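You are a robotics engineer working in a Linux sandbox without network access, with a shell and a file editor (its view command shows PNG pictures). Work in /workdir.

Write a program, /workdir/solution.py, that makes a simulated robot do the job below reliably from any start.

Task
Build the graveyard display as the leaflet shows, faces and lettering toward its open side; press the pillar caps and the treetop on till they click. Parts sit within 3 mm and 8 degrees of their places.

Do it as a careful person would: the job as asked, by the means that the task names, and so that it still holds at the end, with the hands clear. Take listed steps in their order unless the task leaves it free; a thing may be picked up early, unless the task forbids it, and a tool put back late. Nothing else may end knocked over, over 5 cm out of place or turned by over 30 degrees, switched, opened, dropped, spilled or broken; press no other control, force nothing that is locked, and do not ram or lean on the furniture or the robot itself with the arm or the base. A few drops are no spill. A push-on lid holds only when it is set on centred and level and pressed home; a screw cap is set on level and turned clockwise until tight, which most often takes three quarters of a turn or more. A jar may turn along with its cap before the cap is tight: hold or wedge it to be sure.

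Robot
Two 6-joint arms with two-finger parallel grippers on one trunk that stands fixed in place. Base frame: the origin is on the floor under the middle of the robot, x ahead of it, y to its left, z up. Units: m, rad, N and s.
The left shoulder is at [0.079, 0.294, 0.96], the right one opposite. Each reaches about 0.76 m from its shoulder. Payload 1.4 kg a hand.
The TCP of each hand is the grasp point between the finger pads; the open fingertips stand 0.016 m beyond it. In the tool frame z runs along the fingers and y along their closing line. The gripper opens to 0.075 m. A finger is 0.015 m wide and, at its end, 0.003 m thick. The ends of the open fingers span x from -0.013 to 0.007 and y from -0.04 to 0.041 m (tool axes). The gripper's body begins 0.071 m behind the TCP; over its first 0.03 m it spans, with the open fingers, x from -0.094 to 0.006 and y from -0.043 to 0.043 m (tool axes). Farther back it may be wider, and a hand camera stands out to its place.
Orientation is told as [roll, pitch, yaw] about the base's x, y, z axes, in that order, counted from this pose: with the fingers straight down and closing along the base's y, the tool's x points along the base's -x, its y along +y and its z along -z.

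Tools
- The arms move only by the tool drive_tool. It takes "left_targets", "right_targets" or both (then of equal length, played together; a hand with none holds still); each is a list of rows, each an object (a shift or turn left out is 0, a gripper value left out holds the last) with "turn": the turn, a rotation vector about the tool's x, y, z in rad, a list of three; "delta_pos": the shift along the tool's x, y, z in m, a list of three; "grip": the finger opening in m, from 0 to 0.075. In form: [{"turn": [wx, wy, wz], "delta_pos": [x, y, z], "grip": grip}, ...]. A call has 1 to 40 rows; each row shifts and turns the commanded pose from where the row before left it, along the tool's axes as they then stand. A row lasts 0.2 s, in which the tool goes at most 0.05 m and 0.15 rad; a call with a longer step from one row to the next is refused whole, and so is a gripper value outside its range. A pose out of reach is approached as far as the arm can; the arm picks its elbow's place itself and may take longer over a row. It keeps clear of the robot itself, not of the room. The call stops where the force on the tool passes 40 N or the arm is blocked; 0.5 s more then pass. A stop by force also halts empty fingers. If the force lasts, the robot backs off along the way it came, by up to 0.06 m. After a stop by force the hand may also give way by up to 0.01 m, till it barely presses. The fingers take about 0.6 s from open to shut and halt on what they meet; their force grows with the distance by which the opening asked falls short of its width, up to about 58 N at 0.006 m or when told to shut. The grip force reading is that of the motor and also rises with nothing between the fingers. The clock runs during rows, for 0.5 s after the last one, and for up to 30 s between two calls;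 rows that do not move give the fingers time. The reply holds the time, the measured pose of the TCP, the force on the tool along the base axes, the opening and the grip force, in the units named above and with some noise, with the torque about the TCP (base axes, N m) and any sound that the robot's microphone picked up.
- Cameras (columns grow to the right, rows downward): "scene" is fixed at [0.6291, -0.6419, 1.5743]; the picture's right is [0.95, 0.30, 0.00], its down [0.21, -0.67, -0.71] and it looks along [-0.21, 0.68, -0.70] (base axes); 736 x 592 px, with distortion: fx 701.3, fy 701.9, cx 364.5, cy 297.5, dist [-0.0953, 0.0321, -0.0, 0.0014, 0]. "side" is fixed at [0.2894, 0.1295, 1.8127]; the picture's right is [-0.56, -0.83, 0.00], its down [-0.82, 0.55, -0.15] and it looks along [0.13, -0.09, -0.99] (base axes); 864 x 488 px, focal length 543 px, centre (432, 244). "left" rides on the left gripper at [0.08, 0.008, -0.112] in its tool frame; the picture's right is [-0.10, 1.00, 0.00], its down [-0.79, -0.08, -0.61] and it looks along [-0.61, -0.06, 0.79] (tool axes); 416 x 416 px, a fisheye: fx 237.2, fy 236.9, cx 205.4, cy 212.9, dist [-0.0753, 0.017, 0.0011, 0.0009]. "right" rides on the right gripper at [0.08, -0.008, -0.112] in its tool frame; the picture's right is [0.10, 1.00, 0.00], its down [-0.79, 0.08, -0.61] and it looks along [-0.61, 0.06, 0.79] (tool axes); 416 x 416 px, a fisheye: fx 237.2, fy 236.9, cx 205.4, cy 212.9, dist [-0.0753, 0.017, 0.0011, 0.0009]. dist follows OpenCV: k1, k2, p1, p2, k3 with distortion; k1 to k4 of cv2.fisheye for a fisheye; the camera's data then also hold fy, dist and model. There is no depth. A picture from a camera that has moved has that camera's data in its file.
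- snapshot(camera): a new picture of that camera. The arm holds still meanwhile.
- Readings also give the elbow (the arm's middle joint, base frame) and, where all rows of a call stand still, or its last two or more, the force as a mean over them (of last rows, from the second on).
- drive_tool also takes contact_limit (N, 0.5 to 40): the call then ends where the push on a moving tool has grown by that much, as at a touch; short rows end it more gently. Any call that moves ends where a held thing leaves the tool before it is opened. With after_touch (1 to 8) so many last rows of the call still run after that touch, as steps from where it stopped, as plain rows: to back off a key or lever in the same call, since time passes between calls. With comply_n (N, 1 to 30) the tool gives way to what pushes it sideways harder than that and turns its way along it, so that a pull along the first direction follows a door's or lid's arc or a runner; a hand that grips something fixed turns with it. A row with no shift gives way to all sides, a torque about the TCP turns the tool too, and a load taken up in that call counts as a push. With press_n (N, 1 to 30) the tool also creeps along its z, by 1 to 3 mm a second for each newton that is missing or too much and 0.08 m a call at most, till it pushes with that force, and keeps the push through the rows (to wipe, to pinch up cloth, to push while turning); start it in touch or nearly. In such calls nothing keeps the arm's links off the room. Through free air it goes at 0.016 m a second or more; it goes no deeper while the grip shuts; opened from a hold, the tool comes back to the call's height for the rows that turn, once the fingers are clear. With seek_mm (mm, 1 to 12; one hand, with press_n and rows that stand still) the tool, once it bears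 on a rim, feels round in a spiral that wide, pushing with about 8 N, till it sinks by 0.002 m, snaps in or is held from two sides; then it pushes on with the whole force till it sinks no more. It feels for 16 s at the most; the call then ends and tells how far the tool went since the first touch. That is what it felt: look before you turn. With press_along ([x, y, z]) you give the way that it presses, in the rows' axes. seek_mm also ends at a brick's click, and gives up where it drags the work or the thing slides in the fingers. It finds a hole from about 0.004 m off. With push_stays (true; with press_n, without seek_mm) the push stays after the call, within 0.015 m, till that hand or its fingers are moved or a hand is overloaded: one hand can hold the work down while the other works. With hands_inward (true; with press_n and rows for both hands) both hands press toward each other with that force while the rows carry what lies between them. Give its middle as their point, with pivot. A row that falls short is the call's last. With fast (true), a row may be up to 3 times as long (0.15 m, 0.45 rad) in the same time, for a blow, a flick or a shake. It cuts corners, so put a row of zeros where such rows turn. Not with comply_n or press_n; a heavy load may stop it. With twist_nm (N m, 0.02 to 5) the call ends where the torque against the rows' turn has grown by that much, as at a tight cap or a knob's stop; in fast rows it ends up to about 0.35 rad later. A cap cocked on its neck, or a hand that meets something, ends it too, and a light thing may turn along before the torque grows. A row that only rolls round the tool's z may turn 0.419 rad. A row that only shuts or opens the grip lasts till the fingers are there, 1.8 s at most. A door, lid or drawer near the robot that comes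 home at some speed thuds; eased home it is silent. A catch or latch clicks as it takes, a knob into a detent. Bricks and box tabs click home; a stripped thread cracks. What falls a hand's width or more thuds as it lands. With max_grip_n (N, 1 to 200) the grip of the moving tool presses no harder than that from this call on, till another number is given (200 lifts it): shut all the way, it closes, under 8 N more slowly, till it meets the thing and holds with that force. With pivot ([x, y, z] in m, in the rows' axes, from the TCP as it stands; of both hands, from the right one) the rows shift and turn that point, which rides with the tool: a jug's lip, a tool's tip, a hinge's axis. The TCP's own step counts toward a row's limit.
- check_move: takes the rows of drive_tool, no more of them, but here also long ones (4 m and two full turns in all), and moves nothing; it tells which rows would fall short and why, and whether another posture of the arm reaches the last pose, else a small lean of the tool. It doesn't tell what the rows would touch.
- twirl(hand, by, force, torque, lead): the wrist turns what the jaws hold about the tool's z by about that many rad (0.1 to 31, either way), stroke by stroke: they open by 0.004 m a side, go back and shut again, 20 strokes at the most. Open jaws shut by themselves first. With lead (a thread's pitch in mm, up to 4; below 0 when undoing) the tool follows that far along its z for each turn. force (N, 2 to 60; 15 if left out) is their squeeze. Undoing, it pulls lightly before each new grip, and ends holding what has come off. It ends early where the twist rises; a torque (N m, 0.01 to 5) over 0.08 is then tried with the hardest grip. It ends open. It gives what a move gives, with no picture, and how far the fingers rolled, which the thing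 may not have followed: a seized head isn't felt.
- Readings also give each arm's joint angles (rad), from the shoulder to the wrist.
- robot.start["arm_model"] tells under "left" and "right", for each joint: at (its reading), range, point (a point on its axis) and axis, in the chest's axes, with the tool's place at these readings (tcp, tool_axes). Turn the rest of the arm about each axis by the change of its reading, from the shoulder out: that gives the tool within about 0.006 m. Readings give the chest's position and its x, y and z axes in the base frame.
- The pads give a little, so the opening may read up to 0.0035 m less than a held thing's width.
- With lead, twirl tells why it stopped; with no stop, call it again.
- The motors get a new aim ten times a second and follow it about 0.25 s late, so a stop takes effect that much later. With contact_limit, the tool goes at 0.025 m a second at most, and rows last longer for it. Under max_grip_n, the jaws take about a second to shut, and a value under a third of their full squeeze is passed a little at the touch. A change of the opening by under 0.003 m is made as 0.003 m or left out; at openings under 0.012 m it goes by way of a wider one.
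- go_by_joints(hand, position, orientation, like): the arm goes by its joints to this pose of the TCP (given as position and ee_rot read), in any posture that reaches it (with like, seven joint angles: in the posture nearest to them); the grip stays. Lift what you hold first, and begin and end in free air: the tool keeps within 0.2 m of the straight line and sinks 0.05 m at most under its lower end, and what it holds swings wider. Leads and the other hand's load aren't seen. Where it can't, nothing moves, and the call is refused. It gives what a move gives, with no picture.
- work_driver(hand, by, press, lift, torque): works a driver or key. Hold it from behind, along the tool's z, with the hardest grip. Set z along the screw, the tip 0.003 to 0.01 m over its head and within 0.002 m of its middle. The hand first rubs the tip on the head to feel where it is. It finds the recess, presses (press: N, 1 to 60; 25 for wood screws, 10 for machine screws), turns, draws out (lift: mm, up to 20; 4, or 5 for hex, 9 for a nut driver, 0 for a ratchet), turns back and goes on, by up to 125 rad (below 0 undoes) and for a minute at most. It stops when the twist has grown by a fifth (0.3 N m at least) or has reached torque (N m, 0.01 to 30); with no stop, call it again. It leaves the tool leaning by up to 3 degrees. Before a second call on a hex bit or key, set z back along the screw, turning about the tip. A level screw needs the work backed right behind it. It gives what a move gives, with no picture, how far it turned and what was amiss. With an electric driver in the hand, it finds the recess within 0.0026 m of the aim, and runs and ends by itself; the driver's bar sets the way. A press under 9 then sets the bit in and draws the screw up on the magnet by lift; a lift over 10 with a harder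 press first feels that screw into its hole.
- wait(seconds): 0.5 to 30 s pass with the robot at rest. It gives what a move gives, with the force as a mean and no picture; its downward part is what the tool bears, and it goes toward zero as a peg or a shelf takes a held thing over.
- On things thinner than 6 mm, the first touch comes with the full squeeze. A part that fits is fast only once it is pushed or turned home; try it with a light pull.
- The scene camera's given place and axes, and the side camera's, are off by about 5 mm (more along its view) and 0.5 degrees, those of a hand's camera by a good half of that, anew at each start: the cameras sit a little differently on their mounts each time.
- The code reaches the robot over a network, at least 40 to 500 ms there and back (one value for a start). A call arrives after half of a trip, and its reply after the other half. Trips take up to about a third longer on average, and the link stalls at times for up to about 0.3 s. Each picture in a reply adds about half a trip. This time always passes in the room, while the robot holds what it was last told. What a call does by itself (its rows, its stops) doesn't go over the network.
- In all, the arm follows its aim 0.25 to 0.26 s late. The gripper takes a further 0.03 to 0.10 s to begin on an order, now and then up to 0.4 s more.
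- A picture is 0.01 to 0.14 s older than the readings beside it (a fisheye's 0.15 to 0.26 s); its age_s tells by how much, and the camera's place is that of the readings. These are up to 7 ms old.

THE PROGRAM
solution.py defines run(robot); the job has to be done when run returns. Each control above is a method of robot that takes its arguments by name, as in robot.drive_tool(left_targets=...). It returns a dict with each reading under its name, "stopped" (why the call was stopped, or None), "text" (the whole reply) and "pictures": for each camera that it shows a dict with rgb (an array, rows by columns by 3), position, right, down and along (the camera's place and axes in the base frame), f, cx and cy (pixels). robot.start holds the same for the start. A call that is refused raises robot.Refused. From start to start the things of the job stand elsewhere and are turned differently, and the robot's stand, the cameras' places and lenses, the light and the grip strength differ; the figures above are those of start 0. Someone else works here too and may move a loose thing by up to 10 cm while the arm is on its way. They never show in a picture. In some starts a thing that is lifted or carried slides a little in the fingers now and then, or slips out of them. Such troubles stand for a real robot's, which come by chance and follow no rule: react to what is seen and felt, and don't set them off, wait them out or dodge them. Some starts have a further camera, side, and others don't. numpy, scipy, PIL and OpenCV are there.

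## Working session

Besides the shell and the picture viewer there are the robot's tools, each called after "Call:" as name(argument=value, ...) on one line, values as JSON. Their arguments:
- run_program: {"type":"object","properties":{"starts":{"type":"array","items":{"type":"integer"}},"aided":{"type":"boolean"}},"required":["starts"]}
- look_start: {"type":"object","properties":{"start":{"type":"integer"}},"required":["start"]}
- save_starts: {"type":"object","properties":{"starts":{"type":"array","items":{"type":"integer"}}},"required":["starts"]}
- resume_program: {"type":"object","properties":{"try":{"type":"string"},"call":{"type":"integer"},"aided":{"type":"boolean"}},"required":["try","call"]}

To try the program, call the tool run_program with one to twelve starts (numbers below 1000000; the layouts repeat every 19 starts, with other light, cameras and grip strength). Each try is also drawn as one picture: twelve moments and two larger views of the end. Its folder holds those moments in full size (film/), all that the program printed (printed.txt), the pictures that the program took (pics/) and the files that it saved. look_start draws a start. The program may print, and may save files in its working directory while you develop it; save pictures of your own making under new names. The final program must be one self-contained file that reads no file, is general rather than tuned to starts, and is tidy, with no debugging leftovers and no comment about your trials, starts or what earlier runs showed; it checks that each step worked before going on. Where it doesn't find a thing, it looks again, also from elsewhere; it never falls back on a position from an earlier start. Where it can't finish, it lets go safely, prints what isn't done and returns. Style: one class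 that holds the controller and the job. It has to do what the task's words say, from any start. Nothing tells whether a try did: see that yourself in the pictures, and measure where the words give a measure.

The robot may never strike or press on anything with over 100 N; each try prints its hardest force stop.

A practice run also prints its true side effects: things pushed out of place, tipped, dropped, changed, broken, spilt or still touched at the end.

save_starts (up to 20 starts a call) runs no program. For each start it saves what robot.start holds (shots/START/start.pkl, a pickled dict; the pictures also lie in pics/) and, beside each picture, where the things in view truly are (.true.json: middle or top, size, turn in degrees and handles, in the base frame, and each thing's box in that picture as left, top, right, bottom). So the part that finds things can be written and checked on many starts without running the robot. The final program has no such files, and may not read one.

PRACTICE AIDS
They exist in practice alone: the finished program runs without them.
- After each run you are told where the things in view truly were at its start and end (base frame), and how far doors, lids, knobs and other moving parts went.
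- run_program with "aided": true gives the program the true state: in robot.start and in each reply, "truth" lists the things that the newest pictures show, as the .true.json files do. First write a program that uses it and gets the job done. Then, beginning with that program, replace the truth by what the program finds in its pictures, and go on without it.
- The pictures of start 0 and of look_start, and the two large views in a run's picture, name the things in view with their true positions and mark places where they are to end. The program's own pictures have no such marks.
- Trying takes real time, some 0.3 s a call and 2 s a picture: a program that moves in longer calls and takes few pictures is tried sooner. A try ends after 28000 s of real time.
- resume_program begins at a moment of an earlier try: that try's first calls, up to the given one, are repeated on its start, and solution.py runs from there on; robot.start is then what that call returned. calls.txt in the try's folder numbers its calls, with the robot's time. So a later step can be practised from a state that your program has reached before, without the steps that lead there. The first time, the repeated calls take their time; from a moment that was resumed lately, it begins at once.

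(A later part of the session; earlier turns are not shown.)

```bash
cd /workdir && cat src/b_things.py src/d_grasps.py
```

```text
PEGS = np.array([(-38, -2), (-36, -42), (6, -46), (42, -6)])


def plinth_shape():
    pockets = [block(i * 68, j * 68, 18.8, 18.8, 4, 18) for i in (-1, 1) for j in (-1, 1)]
    pockets += [block(4, 38, 31, 10.8, 4, 18), block(42, 38, 13, 8.8, 4, 18), block(4, 4, 25.2, 33.2, 4, 18),
                lathe([(8.5, 4), (8.5, 18)], -36, 36)]
    return model([solid(block(0, 0, 168, 168, 0, 16), "grass", [solid(pocket, "bare") for pocket in pockets]),
                  solid(block(0, -74, 84.3, 13.3, 15, 16.3), "label"), solid(block(0, -74, 77, 5.5, 15, 16.35), "text")]
                 + [solid(lathe([(2.7, 15), (2.7, 25.2), (2, 27)], x, y, 12), "peg") for x, y in PEGS])


def pillar_shape():
    grooves = [solid(block(s * 10.1, 0, 10, 5.2, 11.8, 70), "groove") for s in (-1, 1)]
    grooves += [solid(block(0, s * 10.1, 5.2, 10, 11.8, 70), "groove") for s in (-1, 1)]
    return model([solid(block(0, 0, 18, 18, 0, 10.6), "stone"),
                  solid(block(0, 0, 17.7, 17.7, 9.6, 57.2), "stone", grooves),
                  solid(lathe([(4.3, 56), (4.3, 61.3), (1.9, 64.3)], sides=10), "stone")])


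def cap_shape():
    return model([solid(lathe([(11.5, 0), (11.7, 5), (11.3, 7.4), (3, 8.8)], sides=16), "stone",
                        [solid(lathe([(4.2, -3), (4.2, 7)], sides=10), "groove")]),
                  solid(egg((0, 0, 16), (6.65, 6.65, 6.5)), "stone")])


def headstone_shape():
    outline = [(15 * np.cos(a), 39.7 + 14.9 * np.sin(a)) for a in np.linspace(0, np.pi, 9)] + [(15, 0), (-15, 0)]
    return model([solid([(x, y, z) for x, z in outline for y in (-5, 5)], "stone"),
                  solid(block(0, -5, 21, 0.2, 37.3, 44.4), "writing")])


def cross_shape():
    return model([solid(block(0, 0, 12, 8, 0, 57.5), "stone"), solid(block(0, 0, 28, 8, 37, 46), "stone")])


def trunk_shape():
    return model([solid(lathe([(7.6, 0), (7.6, 13.6), (6, 61.4)], sides=14), "bark"),
                  solid(lathe([(2.8, 60), (2.8, 68.3), (0.8, 71)], sides=10), "bark")])


def treetop_shape():
    boughs = [[(-3.7, 1.2, 13.5), (-9.6, 7.8, 28.4), (-9.8, 10.3, 33.9), (-16.3, 12, 47.2)],
              [(5.9, 4.1, 16.9), (11.4, 6.1, 26.4), (15.5, 6.4, 35.1), (20.3, 10.3, 42.7)],
              [(0.6, -3.9, 15.7), (1.4, -9.7, 23.1), (-1.4, -12.9, 33.5), (0.5, -19.4, 41.5)]]
    twigs = [[(-10.5, 5.4, 25.8), (-17.3, 2.4, 28.9), (-21.9, 1, 35.7)], [(-10, 9, 32.6), (-4.8, 10.2, 38.4), (0.7, 12, 47.8)],
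             [(14.8, 5, 31.9), (11.5, 0, 39.9), (11.4, -3.3, 47.8)], [(-1.5, -11.9, 35), (-3.7, -8.6, 39), (-7.1, -5, 48.4)],
             [(0.1, -9.5, 24.7), (8.7, -15.7, 28.7), (12.5, -19, 35.3)]]
    solids = [solid(lathe([(8.2, 0), (8.5, 3.5), (8.4, 12.3), (3.6, 20.6)], sides=14), "bark",
                    [solid(lathe([(3.8, -3), (3.8, 10)], sides=10), "soil")])]
    for lines, radii in ((boughs, (3.2, 2.7, 1.95, 0.95)), (twigs, (1.6, 1.2, 0.55))):
        solids += [solid(limb(line[i], line[i + 1], radii[i], radii[i + 1], 6), "bark")
                   for line in lines for i in range(len(line) - 1)]
    return model(solids)


def mound_shape():
    moss = np.array(lathe([(1, 20.5), (1, 24), (0.71, 26.5)], sides=12)) * (12, 16.1, 1)
    return model([solid(block(0, 0, 23.8, 32, 0, 21.5), "soil"), solid(moss, "moss")])


def pumpkin_shape(paint, radii, height, top):
    profile = zip(radii, np.array([0, 0.13, 0.36, 0.6, 0.85, 1]) * height)
    return model([solid(lathe(profile, sides=14), paint),
                  solid(lathe([(2.6, height - 2), (1.6, top)], sides=6), "stalk")])


def ghost_shape():
    sheet = solid(lathe([(11.8, 0), (9.7, 27), (8.8, 33), (6.5, 37), (3.5, 39)], sides=16), "white")
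    eyes = [solid(egg((s * 3.85, -8.3, 28.9), (1.7, 1.2, 2.2), 6), "ink") for s in (-1, 1)]
    return model([sheet, solid(egg((0, -9.5, 21.9), (1.8, 1.2, 2.5), 6), "ink")] + eyes)


def doll_shape():
    solids = [solid(lathe([(11, 0), (11.5, 3), (10.4, 11), (7.3, 20.5)], sides=14), "dress"),
              solid(egg((0, -0.2, 32.1), (10.5, 10.5, 10.5)), "white"),
              solid(egg((0, 0, 0), (13.3, 12.8, 9.1)) @ rot_x(-0.75).T + (0, 4.5, 35.9), "hair"),
              solid(lathe([(10.5, 21), (9.5, 24)], sides=10), "white"),
              solid(egg((0, -10.6, 32.9), (1.5, 1, 1.3), 6), "hair")]
    for s in (-1, 1):
        solids += [solid(limb((s * 9.6, -1.4, 17.7), (s * 10.5, -7.4, 9.4), 2.3, 2.3, 6), "white"),
                   solid(limb((s * 5.8, -6, 4.2), (s * 7.9, -16, 3.9), 3.1, 3.1, 6), "white"),
                   solid(egg((s * 8, -17, 4.6), (3.1, 2.6, 4.6), 6), "ink"),
                   solid(egg((s * 3.9, -9, 35.3), (1.3, 1, 1.3), 6), "ink")]
    return model(solids)


def fence_shape():
    solids = [solid(block(s * 59.7, 0, 5.6, 3.6, 0, 44), "iron") for s in (-1, 1)]
    solids += [solid(block(0, 0, 123, 4, low, high), "iron") for low, high in ((4, 8), (30, 33.3))]
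    for x in np.arange(-5, 6) * 9.83:
        solids += [solid(block(x, 0, 1.9, 1.9, 4, 39.2), "iron"),
                   solid(block(x, 0, 3.9, 1.9, 39, 39.2) + [(x, 0, 44)], "iron")]
    return model(solids)


def rack_shape():
    slots = [solid(block(0, k * 38.2, 128, 5.6, 4, 30), "bare") for k in (-1, 0, 1)]
    return model([solid(block(0, 0, 142.6, 107.4, 0, 14.6), "wood", slots)])


def stand_shape():
    slots = [block(-51.9, 0, 31.4, 11, 4, 30), block(7.5, 0, 14, 9, 4, 30), lathe([(8.7, 4), (8.7, 30)], 61.8, 0, 14)]
    return model([solid(block(0, 0, 156, 40, 0, 13), "wood", [solid(slot, "bare") for slot in slots])])


def leaflet_shape(x=0.0, y=0.0):
    """A leaning card on its easel, from the middle of its foot."""
    card = [(x + i * 210, y + j + 99 * k, 280 * k) for i in (-1, 1) for j in (0, 3) for k in (0, 1)]
    return model([solid(card, "paper"), solid(block(x, y + 68, 420, 130, 0, 3) + card[1::2], "other")])


def bench_shape():
    """The table, the wall and the other kit, from the middle of the fence rack."""
    return model([solid(block(500, -2, 1250, 500, -30, 0), "table"), solid(block(500, 455, 2400, 400, -100, 900), "other"),
                  solid(block(533.5, -102.5, 47, 195, 0, 14), "wood"), solid(block(533, -125, 22, 130, 14, 32), "other"),
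                  solid(lathe([(4, 14), (4, 95)], 533, -18, 6), "wood"), solid(egg((533, -18, 106), (19, 19, 23), 8), "other"),
                  solid(block(840, -95, 520, 270, 0, 35), "other"), solid(block(840, -40, 400, 110, 0, 90), "other")]
                 + leaflet_shape(740, 110).solids)


def hand_shape(side, gap):
    """The two fingers and their slides, in the tool's frame."""
    def section(z, outer, far, inner):
        return [(x, y, z) for x in (6.3, far) for y in (inner, outer)]

    def slab(x0, x1, y0, y1, z0, z1):
        return [(x, y, z) for x in (x0, x1) for y in (y0, y1) for z in (z0, z1)]

    def finger(points, s):
        return solid([(x, side * s * (gap / MM / 2 + y), z) for x, y, z in points], "hand")

    solids = []
    knuckle = section(-4.3, 5.3, -20.9, 0.6)
    for s, upper in ((1, section(-51.3, 24, -59.5, 3.2) + section(-70.7, 24.5, -75.5, 4.2)),
                     (-1, section(-55.1, 25.8, -62.6, 3.4) + section(-62.7, 25.3, -68.9, 3.8))):
        solids += [finger(section(15.5, 2.75, -4.8, 0.4) + section(9.3, 4.5, -10.9, 0.5) + knuckle, s),
                   finger(knuckle + upper, s)]
    return model(solids + [finger(slab(7, -12, -34.6, 5, -64.5, -70.7), 1), finger(slab(7, -12, -34.6, -6, -70.7, -78), 1),
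                           finger(slab(-80, 0, 4, 24.5, -70.7, -66.7), 1)])


PALM = model([solid(block(-40, 0, 96, 92, -99, -73), "hand"), solid(lathe([(33, -95), (33, -170)], -44, 0, 12), "hand")])


BEAM = model([solid(block(60, 0, 270, 900, 815, 900), "hand"), solid(lathe([(45, 900), (45, 1900)], 10, 0, 8), "hand")])
BENCH = bench_shape()
FURNITURE = model(bench_shape().solids[1:])
OPEN_TABLE = model([solid(block(700, 0, 1000, 2000, 710, 740), "table")])
TABLE = 0.74
ROUND = 24
X, Y, Z = np.eye(3)


def make_kind(name, shape, turns, pinches=(), rests=(), rights=0, bulk=None, rough=0.2, vivid=1.0, face=(), tips=()):
    """turns: in how many yaws it looks the same. pinches: middle, yaw of the closing line (None for any) and width.

    rests: what points up when it lies on the table. rights: from what lean, in degrees, it falls upright.
    rough: by how many mm the model is off. vivid: how well its paints stand out from the table.
    face: marks that tell its front, as dark spots, plain spots beside them, their normal and their contrast.
    tips: pinches at its very top, for the pads' lower edges when the arm is stretched out level."""
    rests = [np.array(up) / norm(up) for up in (Z, *rests)]
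    return Record(name=name, shape=shape, turns=turns, pinches=pinches, rights=rights, bulk=bulk or shape, grasps=None,
                  rough=rough * MM, vivid=vivid, face=face, tips=tips, rests=rests, usual=rests[name == "treetop"],
                  points=skin(bulk or shape, 0.006),
                  dots=dotted(shape, 240 if shape.radius < 0.06 else 900))


def upright_pinches(heights, yaw, width):
    return [((0, 0, z), yaw, width) for z in heights]


KINDS = {kind.name: kind for kind in [
    make_kind("plinth", plinth_shape(), 1, [((*(a + b) / 2, 24), np.arctan2(*(b - a)[::-1]) / DEG, norm(b - a) + 5.4)
                                            for a, b in zip(PEGS, PEGS[1:])], rough=0.08),
    make_kind("rack", rack_shape(), 2), make_kind("stand", stand_shape(), 1), make_kind("leaflet", leaflet_shape(), 1),
    make_kind("yellow pumpkin", pumpkin_shape("yellow", (7.5, 9.8, 11.3, 11.2, 9.2, 5), 18.3, 23.6), ROUND,
              upright_pinches([8], None, 23), [X, (1, 0, -1)], 20, rough=0.4),
    make_kind("orange pumpkin", pumpkin_shape("orange", (8, 12.3, 14.7, 14.6, 12, 5), 23.5, 28.8), ROUND,
              upright_pinches([11], None, 30), [X, (1, 0, -1)], 20, rough=0.4),
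    make_kind("mound", mound_shape(), 2, upright_pinches([10, 19.5], 0, 24) + upright_pinches([10, 19.5], 90, 32),
              [X, Y, -Z], 20, rough=0.3),
    make_kind("cross", cross_shape(), 2, upright_pinches([26, 41, 51], 90, 8) + upright_pinches([26, 53], 0, 12)
              + [((0, y, 41.5), 0, 28) for y in (0, -3, 3)], [Y], tips=[((0, 0, 53.5), 0, 12), ((0, 0, 53.5), 90, 8)]),
    make_kind("headstone", headstone_shape(), 1, upright_pinches([28, 42], 90, 10) + upright_pinches([22], 0, 30)
              + [((0, y, 34), 0, 30) for y in (0, -3, 3)],
              [X, -X, Y, -Y], face=[([(x, -5, z) for x in np.arange(-9, 10, 1.5) for z in (38.5, 41, 43.5)],
                                     [(x, -5, z) for x in np.arange(-8, 9, 2) for z in (21, 24, 47.5)], -Y, 0.16)]),
    make_kind("doll", doll_shape(), 1, upright_pinches([15.5], None, 22), [X, -X, -Y, (0, 1, 0.2)],
              bulk=model([solid(lathe([(11.5, 0), (11.5, 20), (10, 38), (5, 45)], sides=16), "dress"),
                          solid(block(0, -10, 21, 16, 0, 7), "white")]), rough=0.5, vivid=0.5),
    make_kind("ghost", ghost_shape(), 1, upright_pinches([12, 20], None, 22), [X, -X, Y, -Y], rough=0.4,
              face=[([(x, y, z)], [(0.9 * x, 0.9 * y, z + 4.5), (x, y, z - 4.5), (x - 3.8, y + 1, z), (x + 3.8, y + 1, z)],
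                     np.array([x, y, 2]) / norm([x, y, 2]), 0.6)
                    for x, y, z in ((-3.85, -8.9, 28.9), (3.85, -8.9, 28.9), (0, -10.3, 21.9))]),
    make_kind("trunk", trunk_shape(), ROUND, upright_pinches([26, 40, 54], None, 14), [X],
              tips=[((0, 0, 57.5), None, 12.3), ((0, 0, 64.5), None, 5.6)]),
    make_kind("pillar", pillar_shape(), 4, upright_pinches([24, 37, 49], 0, 18), [X],
              tips=[((0, 0, 53.5), 0, 18), ((0, 0, 53.5), 45, 25)]),
    make_kind("fence", fence_shape(), 2, [((x, 0, 39), 90, 4) for x in (0, -30, 30)], [Y],
              bulk=model([solid(block(0, 0, 125, 4, 0, 44), "iron")]), rough=0.12),
    make_kind("cap", cap_shape(), ROUND, upright_pinches([7], None, 23.4), [X, (0.9, 0, -0.42)], 30),
    make_kind("treetop", treetop_shape(), 1, upright_pinches([6], None, 17),
              [(-0.06, -0.99, 0.1), (0.89, 0.44, 0.1), (-0.8, 0.6, 0.1)], rough=0.4)]}


def make_seat(name, kind, x, y, z, depth, yaw=0, on=(), base="plinth"):
    """A place for a part on a base: how deep the part goes in, and the seats whose parts carry it."""
    return Record(name=name, kind=KINDS[kind], place=pose(np.array([x, y, z]) * MM, rot_z(yaw * DEG)),
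                  depth=depth * MM, on=on, base=base, clicks=kind in ("cap", "treetop"))


CORNERS = {"back left": (-68, 68), "back right": (68, 68), "front left": (-68, -68), "front right": (68, -68)}
SEATS = [make_seat(kind, kind, x, y, z, 12 if z == 4 else 11) for kind, x, y, z in (
    ("yellow pumpkin", -36, -42, 16), ("orange pumpkin", 42, -6, 16), ("mound", 4, 4, 4), ("cross", 42, 38, 4),
    ("headstone", 4, 38, 4), ("doll", 6, -46, 16), ("ghost", -38, -2, 16), ("trunk", -36, 36, 4))]
SEATS += [make_seat(corner + " pillar", "pillar", x, y, 4, 12) for corner, (x, y) in CORNERS.items()]
SEATS += [make_seat("back fence", "fence", 0, 68, 16, 45.5, 0, ("back left pillar", "back right pillar")),
          make_seat("left fence", "fence", -68, 0, 16, 45.5, 90, ("front left pillar", "back left pillar")),
          make_seat("right fence", "fence", 68, 0, 16, 45.5, 90, ("front right pillar", "back right pillar"))]
SEATS += [make_seat(corner + " cap", "cap", x, y, 61.5, 7.2, 0, (corner + " pillar",)) for corner, (x, y) in CORNERS.items()]
SEATS += [make_seat("treetop", "treetop", -36, 36, 65.4, 9.6, 0, ("trunk",))]

SLOTS = [make_seat(f"slot {k + 2}", "fence", 0, k * 38.2, 4, 10.6, base="rack") for k in (-1, 0, 1)]
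SLOTS += [make_seat(kind + " slot", kind, x, 0, 4, 9, base="stand") for kind, x in (("headstone", -51.9), ("cross", 7.5), ("trunk", 61.8))]

SEAT_DOUBT = np.array([1, 1, 1.5, 2.5, 2.5, 4])
RACK_PLAY = np.array([1.5, 0.5, 0, 2, 0, 0.2])
STAND_ON_BENCH = pose((0.3885, 0.003, 0))
LANDMARKS = dotted(model([solid(block(215, -85, 680, 330, -1, 0), "table"), BENCH.solids[2]] + KINDS["rack"].shape.solids
                         + moved(KINDS["stand"].shape.solids, STAND_ON_BENCH)), 2400)
LEAFLET_FOOT = dotted(model([solid([(i * 210, j + 35 * k, 99 * k) for i in (-1, 1) for j in (0, 1) for k in (0, 1)], "paper")]), 1500)
# ---------------------------------------------------------------- room for the arm

def row_of_balls(start, end, radius, count):
    return np.c_[np.linspace(start, end, count), np.full(count, radius)] * MM


def finger_balls(fine):
    """Balls (x, y, z, radius) that cover the finger on the tool's +y side when the hand is shut."""
    tip, stem = hand_shape(1, 0).solids[:2]
    groups = [(skin(model([tip]), 0.0035 if fine else 0.01), 0), (skin(model([stem]), 0.009 if fine else 0.02), 1.5 * MM)]
    return np.vstack([np.c_[points, np.full(len(points), radius)] for points, radius in groups]
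                     + [row_of_balls((-70, y, -67), (-96, y, -67), 6, 4) for y in (8, 20)])


FINGER_BALLS = {fine: finger_balls(fine) for fine in (False, True)}
PALM_BALLS = np.vstack([row_of_balls((-2, y, -81), (-88, y, -81), 12, 6) for y in (-34, -12, 12, 34)]
                       + [row_of_balls((-44, 0, -100), (-44, 0, -175), 32, 4), row_of_balls((-82, 0, -98), (0, 0, 0), 18, 1)])
LINK_BALLS = [(1, row_of_balls((0, 0, 130), (0, 0, 264), 42, 4)), (2, row_of_balls((-55, 0, 30), (-60, 0, 245), 38, 7)),
              (3, row_of_balls((0, 0, 40), (-62, 0, 68), 43, 2))]
WRIST_SWAY = np.float32(7 * MM)


def hand_balls(sides, gap, fine):
    """Balls that cover the hand, with the camera as it sits on the given sides, in the tool's frame."""
    finger = FINGER_BALLS[fine] + [0, gap / 2, 0, 0]
    cameras = [row_of_balls((-10, 0, -112), (75, 8 * side, -121), 8, 9) for side in sides]
    cameras += [row_of_balls((88.5, 9 * side, -123), (0, 0, 0), 17, 1) for side in sides]
    return np.vstack([finger, finger * [1, -1, 1, 1], PALM_BALLS] + cameras)


def lowest_of_hand(tools, gaps):
    """Roughly, the height of the hand's lowest point in each of many poses."""
    ups, fingers = tools[:, 2], np.array([(6.3, 2.7, 15.5), (-4.8, 2.7, 15.5), (-20.9, 5.3, -4.3), (-100, 22, -63)]) * MM
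    heights = ups[:, ::2] @ fingers[:, ::2].T - np.abs(ups[:, 1:2]) * (fingers[:, 1] + gaps[:, None] / 2)
    return ups[:, 3] + np.minimum(heights.min(1), ups[:, :3] @ (0.0885, 0, -0.123) - 0.02)


def carried(places, balls):
    """The middles of the balls for each of many poses, as x, y and z tables."""
    rows = np.moveaxis(places[:, :3], 1, 0).astype(np.float32)
    return rows @ np.c_[balls[:, :3], np.ones(len(balls))].T.astype(np.float32)


def make_obstacle(shape, place, margin=0.0):
    solids = moved(shape.solids, place)
    lows, highs = (np.array([pick(part.corners, 0) for part in solids]) for pick in (np.min, np.max))
    return Record(solids=solids, lows=lows, highs=highs, margin=margin)


def clearance(middles, radii, obstacles, horizon=0.02):
    """For each row of balls, the least room between them and the obstacles, up to a horizon."""
    room = np.full(middles.shape[1], horizon)
    low, high = (middles - radii).min(2), (middles + radii).max(2)
    for obstacle in obstacles:
        reach = horizon + obstacle.margin
        start, end = obstacle.lows.min(0)[:, None] - reach, obstacle.highs.max(0)[:, None] + reach
        rows = np.flatnonzero(np.all((high > start) & (low < end), 0))
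        if not len(rows):
            continue
        near = middles[:, rows]
        row, ball = np.nonzero(np.all((near + radii > start[..., None]) & (near - radii < end[..., None]), 0))
        points = near[:, row, ball]
        gaps = np.full(len(row), reach)
        for part, start, end in zip(obstacle.solids, obstacle.lows, obstacle.highs):
            boxed = np.maximum(start[:, None] - points, points - end[:, None]).max(0) - radii[ball]
            close = np.flatnonzero(boxed < gaps)
            outside = (part.normals @ points[:, close] - part.offsets[:, None]).max(0) - radii[ball[close]]
            gaps[close] = np.minimum(gaps[close], np.maximum(outside, boxed[close]))
        np.minimum.at(room, rows[row], gaps - obstacle.margin)
    return room


# ---------------------------------------------------------------- grasps

PAD_SPOTS = np.array([(-0.5, 0, 10.5), (-2, 0, 4), (0.3, 0, 13.5)]) * MM
PAD_EDGE = np.array([4.5, 0, 11]) * MM
OPENING = 9 * MM
WIDE = 75 * MM
STAND_OFF = 45 * MM
HOVER = 26 * MM
FINGERTIPS = np.array([0.75, 0, 15.5]) * MM
FORK = np.array([0, -1.5, 20.5]) * MM
FORK_PRESSES = np.array([pose(FORK, hand_turn(yaw * DEG, 15 * DEG)) @ pose(-FINGERTIPS) for yaw in (0, 180, 50, 230, 117, 297)])
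FENCE_HOLDS = np.array([pose((x, 0, 0.039), hand_turn(yaw * DEG, tilt * DEG)) @ pose(-PAD_SPOTS[0])
                        for x, yaw, tilt in product((-0.03, 0, 0.03), (0, 180), (0, 20, 40))])
PAST_TWIGS = [((0, 0, z), closing + 180 * (tilt > 0), tilt, 17)
              for z, closing, tilt in product((4, 6), range(-6, 10, 3), (-57, -54, -51, -48, -34, -31, 70, 73, 76, 79))]
FENCE_LEANS = (0, -8, 8, -14, 14, -19, 19, -23, 23, -26, 26, -30, 30)
SLOT_LEAN = 15 * DEG
SOFT_PINCH = 2.2 * MM
GRIP_RATE = 9.7 / MM
IN_PLANE = np.array([True, False, True, False, True, False])
OVERHANG = 16.5 * MM
RAKE = 50 * MM


def pad_spots(kind):
    """Where on the pads a kind may be held. The pads' very ends would squeeze a rod out."""
    return PAD_SPOTS[:{"fence": 1, "trunk": 2}.get(kind.name, 3)]


def room_round(kind, tools, gaps, back):
    """The room that the fingers, opened so wide and drawn back so far, have beside the thing that they pinch."""
    room, own = np.zeros(len(tools)), [make_obstacle(kind.bulk, np.eye(4))]
    for gap in np.unique(gaps):
        balls, alike = hand_balls((-1, 1), gap, True), np.flatnonzero(gaps == gap)
        for rows in np.array_split(alike, 1 + len(alike) // 300):
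            room[rows] = clearance(carried(tools[rows] @ pose(-Z * back), balls), balls[:, 3], own, 0.002)
    return room


def make_grasps(kind, families):
    """A table of pinches by family and variant. Any variant of a family leaves the thing held alike.

    A family gives the hold and poses askew to it from which the thing settles into it, the width, and the spot on the pads."""
    tools, widths, spots = (np.array(column) for column in zip(*families))
    kept = room_round(kind, tools[:, 0], widths, 0) > -1.6 * MM
    tools, widths, spots = tools[kept], widths[kept], spots[kept]
    skews = np.linalg.norm(np.cross(tools[:, :, :3, 1], tools[:, :1, :3, 1]), axis=-1)
    openings = widths[:, None] + OPENING + np.round(12 * skews) * 2 * MM
    middles = tools[:, 0, :3, 3] + (tools[:, 0, :3, :3] @ spots[..., None])[..., 0]
    costs = (spots[:, 2:] > 12 * MM) + skews / (8 * DEG) + (skews / 0.36) ** 6 + (8 + 60 * skews) * np.abs(middles[:, :1])
    costs += 250 * np.abs(middles[:, 1:2]) * (kind.name != "plinth")
    if kind.name == "fence":
        hidden_post = np.abs(tools[:, :1, 0] @ CAMERA_MOUNTS[1][:, 3]) < 0.095
        costs += np.where(widths[:, None] < 10 * MM, 1.2 * hidden_post, np.where(skews < 0.01, 0, np.inf))
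    for column, back in product(range(tools.shape[1]), (0, 0.012, 0.026)):
        rows = np.flatnonzero(np.isfinite(costs[:, 0] + costs[:, column]))
        room = room_round(kind, tools[rows, column], openings[rows, column], back)
        costs[rows, column] += np.where(room > 0.3 * MM, 2 - room / MM, np.inf)
    kept = np.isfinite(costs[:, 0])
    columns = np.tile(np.arange(tools.shape[1]), kind.turns)
    spins = np.repeat([pose(rotation=rot_z(2 * np.pi * k / kind.turns)) for k in range(kind.turns)], tools.shape[1], 0)
    return Record(tools=spins @ tools[kept][:, columns], held=spins @ tools[kept, :1], openings=openings[kept][:, columns],
                  costs=costs[kept][:, columns], widths=widths[kept], spots=spots[kept], leaning=columns > 0, spins=spins)


def edge_pinches():
    """Holds for a fence that lies flat: across its height, with the lowest corner of the fingertips just over the ground."""
    for x, bearing, tilt in product((-0.04, -0.02, 0, 0.02, 0.04), (0, 180), range(-10, 51, 10)):
        attitude = rot_x(90 * DEG) @ hand_turn(bearing * DEG, tilt * DEG)
        corner = max(np.array([(6.3, 0, 15.5), (-4.8, 0, 15.5), (-10.9, 0, 9.3)]) * MM, key=attitude[1].dot)
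        yield (x, 0, 0.022), attitude, 44 * MM, corner - attitude[1] * 1.2 * MM


def grasp_table(kind):
    """The usual ways to pinch a kind."""
    if not kind.grasps:
        leans, pinches = FENCE_LEANS if kind.name == "fence" else (0,), PAST_TWIGS * (kind.name == "treetop")
        for middle, yaw, width in kind.pinches:
            yaws = np.arange(12, 372, 15) if yaw is None else np.arange(yaw, yaw + 360, 90 if kind.turns == 4 else 180)
            pinches += product([middle], yaws[yaws - yaws[0] < 360 / kind.turns], range(-180, 180, 10), [width])
        holds = [(np.multiply(middle, MM), hand_turn((closing - 90) * DEG, tilt * DEG), width * MM, spot)
                 for (middle, closing, tilt, width), spot in product(pinches, pad_spots(kind))]
        holds += edge_pinches() if kind.name == "fence" else []
        kind.grasps = make_grasps(kind, [([pose(middle, rot_x(lean * DEG) @ attitude) @ pose(-spot) for lean in leans], width, spot)
                                         for middle, attitude, width, spot in holds])
    return kind.grasps


def ledges(holder):
    """Poses of a fence that lies on a block with its top edge standing out over a side, in the block's frame."""
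    size = holder.solids[0].corners.max(0)
    for side in range(4):
        ahead, across = (size[1], size[0]) if side % 2 == 0 else (size[0], size[1])
        for along in (-0.03, 0, 0.03) if across > 0.06 else (0,):
            yield pose(rotation=rot_z(side * 90 * DEG)) @ pose((along, 0.044 - OVERHANG - ahead, size[2] + 2 * MM), rot_x(90 * DEG))


def settled_lines(kind, yaw, lines):
    """For fingers that close askew along these lines of a thing's frame: the lines along which they end up holding it."""
    bearings = np.arctan2(lines[:, 1], lines[:, 0])
    if yaw is not None:
        bearings -= wrap(bearings - yaw * DEG, np.pi / 2 if kind.turns == 4 else np.pi)
    return np.c_[np.cos(bearings), np.sin(bearings), np.zeros(len(lines))]


def with_hold(grasps, hold, width, spot):
    """The table with a hand's present hold as its first family."""
    tools, row = grasps.spins @ hold, np.zeros(len(grasps.spins))
    first = dict(tools=tools, held=tools, openings=row + width + OPENING, costs=row, widths=width, spots=spot)
    return Record(leaning=grasps.leaning, **{name: np.concatenate([[value], getattr(grasps, name)]) for name, value in first.items()})


def make_move(arm, grasps, family, variant):
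    return Record(arm=arm, width=grasps.widths[family], spot=grasps.spots[family],
                  grasp=grasps.tools[family, variant], held=grasps.held[family, variant],
                  opening=grasps.openings[family, variant], leaning=grasps.leaning[variant])


def approaches(tools, rise):
    """The tool poses, and poses on the ways to them along the fingers and from above."""
    return np.array([tools] + [way for k in (0.4, 1) for way in (tools @ pose(-Z * k * STAND_OFF), pose(Z * k * rise) @ tools)])


def resting(shape, rotation, x, y, floor=TABLE):
    """The pose of a shape that is turned so and lies on a floor with its middle over x, y."""
    middle = rotation @ shape.middle
    return pose((x - middle[0], y - middle[1], floor - (shape.corners @ rotation[2]).min()), rotation)
```

```bash
cd /workdir && cat src/c_vision2.py; cat tmp/main.py | head -150; cat tools/off.py
```

```text
# ---------------------------------------------------------------- telling things by their paint and outline

HUE_SPREADS = (np.hypot(0.018, 0.23 * np.linalg.norm(PAINT_TONES[:, 1:], axis=1))
               + 0.09 * np.maximum(-PAINT_TONES[:, 0] - 0.7, 0))
MARKS = np.array([paint in ("text", "groove", "ink", "writing", "iron", "bark") for paint in PAINTS], np.float32)
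PLAIN = np.array([paint in ("table", "wood", "label") for paint in PAINTS], np.float32)


def tones_of(image):
    logs = np.log(blurred(image, 0.9) + 4)
    return np.stack([np.log(blurred(image @ LUMA, 0.6) + 4), logs[..., 0] - logs[..., 1], logs[..., 2] - logs[..., 1]], -1)


def table_tone(image, usable):
    """The tone of the table's top: the bluest of the large bright patches in a view of it."""
    tones = tones_of(image)[usable]
    tones = tones[tones[:, 0] > np.percentile(tones[:, 0], 35)]
    tone = tones[np.argsort(tones[:, 2] - tones[:, 1])[int(0.93 * len(tones))]]
    for _ in range(5):
        tone = np.median(tones[np.linalg.norm(tones[:, 1:] - tone[1:], axis=1) < 0.04], 0)
    return tone


def paint_colours(table):
    """The colours of all paints in a camera that gives the table this tone."""
    tones = PAINT_TONES + table
    colours = np.exp(np.c_[tones[:, 1], np.zeros(len(tones)), tones[:, 2]])
    return colours * (np.exp(tones[:, 0]) / (colours @ LUMA))[:, None] - 4


def traits_of(image, table):
    """For each pixel: its tone less that of the table nearby, how much it looks like part of a thin dark mark,
    and how far an edge may have smeared its hue."""
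    tones = tones_of(image) - table
    light = np.ascontiguousarray(tones[..., 0])
    dip = np.clip((cv2.morphologyEx(light, cv2.MORPH_BLACKHAT, np.ones((9, 9))) - 0.1) / 0.25, 0, 1)
    edge = blurred(cv2.morphologyEx(light, cv2.MORPH_GRADIENT, np.ones((3, 3))), 1.0)
    bare = ((np.hypot(tones[..., 1], tones[..., 2]) < 0.03) & (edge < 0.15) & (light > -1)).astype(np.float32)
    tones[..., 0] -= smoothed(light * bare, 14) / (smoothed(bare, 14) + 0.02)
    return np.dstack([tones, dip, 0.2 * np.maximum(edge - 0.08, 0)]).reshape(-1, 5).astype(np.float16)


def likeness(traits, paints, rise=1.0):
    """How well pixels agree with paints on faces that look upward by rise: from 0 to 1."""
    traits = traits.astype(np.float32)
    off = traits[..., :3] - PAINT_TONES[paints]
    light = off[..., 0] - 0.27 * (rise - 1)
    distance = ((light * np.where(light > 0, 4.5, 2.4 + 4 * PLAIN[paints])) ** 2
                + (off[..., 1] ** 2 + off[..., 2] ** 2) / (HUE_SPREADS[paints] ** 2 + traits[..., 4] ** 2))
    alike = 1 / (1 + (distance / 6) ** 2)
    return alike + traits[..., 3] * (MARKS[paints] * (1 - alike) - PLAIN[paints] * alike)


def expect(view, bodies, afresh=True):
    """Note in a view how near the bodies are at each pixel, and how well they or the table account for it."""
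    if afresh:
        view.explained = np.maximum(view.bare, np.float32(0.75))
        view.nearness = np.where(view.usable, np.float32(0), np.float32(1e3)).ravel()
    nearness, faces = (layer.ravel() for layer in draw(view.lens, bodies, (0, 0, view.lens.width, view.lens.height), False))
    pixels = np.flatnonzero(nearness > view.nearness)
    paints = np.concatenate([body.shape.paints for body in bodies])[faces[pixels] - 1]
    rises = np.concatenate([body.shape.normals @ (view.pose @ body.place)[2, :3] for body in bodies])[faces[pixels] - 1]
    known = np.flatnonzero((paints > 0) & (paints < CLUTTER))
    fitting = np.where(paints >= CLUTTER, np.float32(0.75), np.float32(0))
    fitting[known] = likeness(view.traits[pixels[known]], paints[known], rises[known])
    view.explained[pixels] = np.maximum(fitting, view.bare[pixels])
    view.nearness[pixels] = nearness[pixels]


def glimpse(view, points):
    """The pixel numbers of points (x, y and z tables in the camera's frame), their distances, and which are in sight."""
    columns, rows = project(view.lens, *points)
    distances = np.sqrt(points[0] ** 2 + points[1] ** 2 + points[2] ** 2)
    inside = (columns > 0) & (columns < view.lens.width - 1) & (rows > 0) & (rows < view.lens.height - 1)
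    pixels = np.where(inside, (rows + 0.5).astype(np.int32) * view.lens.width + (columns + 0.5).astype(np.int32), 0)
    return pixels, distances, inside & ((distances - 5 * MM) * view.nearness[pixels] < 1)


def support(views, dots, places):
    """For each pose of a shape: how many pixels it accounts for better than the known scene does, less those
    that it accounts for worse; how many it covers; and how many of these have its paint."""
    if len(places) * len(dots.paints) > 2e5:
        return np.hstack([support(views, dots, half) for half in np.array_split(places, 2)])
    totals = np.zeros((3, len(places)))
    rises = places[:, 2, :3].astype(np.float32) @ (dots.normals / np.linalg.norm(dots.normals, axis=0))
    for view in views:
        seen = np.moveaxis((inverse(view.pose) @ places)[:, :3], 1, 0).astype(np.float32)
        points = seen[..., :3] @ dots.points + seen[..., 3:]
        facing = -np.sum(points * (seen[..., :3] @ dots.normals), 0)
        owners, numbers = np.nonzero(facing > 0)
        pixels, distances, clear = glimpse(view, points[:, owners, numbers])
        owners, numbers, pixels = owners[clear], numbers[clear], pixels[clear]
        areas = facing[owners, numbers] * view.lens.fx ** 2 / distances[clear] ** 3
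        alike = likeness(view.traits[pixels], dots.paints[numbers], rises[owners, numbers])
        alike = np.where(dots.paints[numbers] >= CLUTTER, 0.75 * (1 - view.bare[pixels]), alike)
        explained = view.explained[pixels]
        for total, share in zip(totals, (alike - explained - 0.3 * (1 - alike) * (1 - explained), 1, alike)):
            total += np.bincount(owners, areas * share, len(places))
    return totals


def climb(views, dots, places, spread, chance, tries=14, rounds=8):
    """Move each pose to where the views support it best, by shrinking random steps about the shape's middle.

    The first steps are random mixtures of the rows of spread."""
    for scale in np.geomspace(1, 0.15, rounds):
        steps = scale * chance.normal(size=(len(places), tries, len(spread))) @ spread
        steps[:, 0] = 0
        turns = Rotation.from_rotvec(steps[..., 3:].reshape(-1, 3)).as_matrix().reshape(len(places), tries, 3, 3)
        trials = np.repeat(places[:, None], tries, 1)
        trials[..., :3, :3] = turns @ trials[..., :3, :3]
        trials[..., :3, 3] += steps[..., :3] + (places[:, None, :3, :3] - trials[..., :3, :3]) @ dots.middle
        gains = support(views, dots, trials.reshape(-1, 4, 4))[0].reshape(len(places), tries)
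        places = trials[np.arange(len(places)), gains.argmax(1)]
    return places


def sliding(shift, spin):
    """Steps on a level floor, of so many mm and degrees."""
    return tumbling(shift, spin)[[0, 1, 5]]


def tumbling(shift, spin):
    """Steps in all directions, of so many mm and degrees."""
    return np.diag(np.repeat([shift, spin], 3) * UNITS)


def best_of(views, dots, places, count):
    """The poses that the views support best."""
    return places[np.argsort(-support(views, dots, places)[0])[:count]]


def best_turned(views, kind, place, chance):
    """The best supported of the poses that a part can take on the same spot by turning on its floor."""
    views = sorted(views, key=lambda view: -support([view], kind.dots, place[None])[1, 0])[:7]
    spins = np.arange(0, 360 / (kind.turns if lean_of(place) < 10 * DEG else 1), 30) * DEG
    places = np.array([turned_about(place, apply(place, kind.shape.middle), Z * spin) for spin in spins])
    places = best_of(views, kind.dots, climb(views, kind.dots, places, sliding(3, 10), chance, 12, 5), 3)
    return best_of(views, kind.dots, climb(views, kind.dots, places, sliding(1.5, 7), chance, 20), 1)[0]


GROUND_RISE = 5 * MM
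LOW_VIEW, HIGH_VIEW = 70 * MM, 110 * MM
GROUND_COLUMNS = len(np.arange(-0.122, 0.56, 0.003))
HEIGHT_CELLS = 200
SIGHT_STEPS = np.array([20, 30, 42, 56, 75, 100, 130, 170, 220]) * MM
SIDES = np.array([rot_z(yaw * DEG) @ rot_y(-40 * DEG) @ X for yaw in range(0, 360, 45)])
JITTERS = np.array([pose((x, y, 0)) for x, y in product((-1.8 * MM, 0, 1.8 * MM), repeat=2)])


def height_cells(points):
    cells = np.clip(((points[..., :2] + (0, 0.7)) / 0.007).astype(int), 0, HEIGHT_CELLS - 1)
    return cells[..., 0], cells[..., 1]


FACE_SPINS = np.array([pose(rotation=rot_z(spin)) for spin in np.arange(0, 360, 5) * DEG])


def face_evidence(view, kind, places):
    """For each pose of a thing: how much the view speaks for the marks of its face being where that pose has them."""
    evidence = np.zeros(len(places))
    seen = np.moveaxis((inverse(view.pose) @ places)[:, :3], 1, 0)
    for marks, plain, normal, contrast in kind.face:
        points = seen[..., :3] @ (np.r_[marks, plain].T * MM) + seen[..., 3:]
        pixels, distances, clear = glimpse(view, points)
        light = view.traits[pixels, 0].astype(float)
        darker = np.median(light[:, len(marks):], 1) - light[:, :len(marks)].mean(1)
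        facing = -np.sum(points[..., 0] * (seen[..., :3] @ normal), 0) / distances[:, 0]
        weight = clear.all(1) * np.clip(2 * facing - 0.4, 0, 1) * np.minimum(0.22 / distances[:, 0], 1) ** 2
        evidence += weight * np.clip(darker / contrast - 0.5, -0.5, 1) / len(kind.face)
    return evidence


def run(robot):
    import traceback
    s=begin(robot); s.pics=False
    try: s.build()
    except BaseException: print(traceback.format_exc(-3))
    s.say('END t',s.robot.t,'cpu %.0f'%time.process_time(),'real %.0f'%(time.time()-T0),'mem',resource.getrusage(0).ru_maxrss//1000)
    print('\n'*3000)
# offline: exec(open('tools/off.py').read()); s=load('034_start1')
import os,glob,sys
os.environ['OPENBLAS_NUM_THREADS']='1'
exec(compile(''.join(open(f).read() for f in sorted(glob.glob('/workdir/src/[a-y]_*.py'))+['/workdir/tools/dev.py']),'/workdir/tmp/all.py','exec'))
open('/workdir/tmp/all.py','w').write(''.join(open(f).read() for f in sorted(glob.glob('/workdir/src/[a-y]_*.py'))+['/workdir/tools/dev.py']))
class NoRobot:
    start={}
    class Refused(Exception): pass
def load(run,n=None):
    fs=sorted(glob.glob(f'/workdir/runs/{run}/state_*.pkl')); f=fs[-1] if n is None else [x for x in fs if int(x[-8:-4])<=n][-1]
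    print(f); return restored(Dev,NoRobot(),f)
import json
class Replay:
    """Gives the recorded pictures of a run by call number."""
    start={}
    class Refused(Exception): pass
    def __init__(s,run):
        d='/workdir/runs/'+run; snaps=[int(l.split()[0]) for l in open(d+'/calls.txt') if 'snapshot' in l]
        fs=[f for f in sorted(glob.glob(d+'/pics/*.png'),key=lambda f:int(f.split('/')[-1].split('_')[0]) if f.split('/')[-1][0].isdigit() else 0) if '/000_' not in f and '_end' not in f]
        s.files=dict(zip(snaps[-len(fs):],fs)); s.at=0
    def snapshot(s,camera):
        f=s.files[s.at]; p=json.load(open(f[:-4]+'.json')); p['rgb']=cv2.imread(f)[...,::-1]; s.last=p
        if 'centre' in p: p['cx'],p['cy']=p['centre']
        return {'pictures':{camera:p}}
def shot(s,R,arm,n):
    s.robot.r=R; R.at=n; s.robot.n=n-1; return s.snapshot(arm)
def shot2(s,R,n):
    R.at=n; name='left' if 'left' in R.files[n] else 'right'; arm=s.arms[name=='right']; p=R.snapshot(name)['pictures'][name]
    arm.position=(inverse(arm_root(arm.side)) @ given_pose(p) @ inverse(CAMERA_MOUNTS[arm.side]))[:3,3]; arm.gap=.075; arm.way=np.zeros(6); s.wander(arm,.3); return shot(s,R,arm,n)
def true_of(st,word):
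    T=json.load(open(glob.glob(f'/workdir/shots/{st}/pics/*scene.true.json')[0])); T=T['things'] if isinstance(T,dict) else T
    return [t for t in T if word in t['name']]
```

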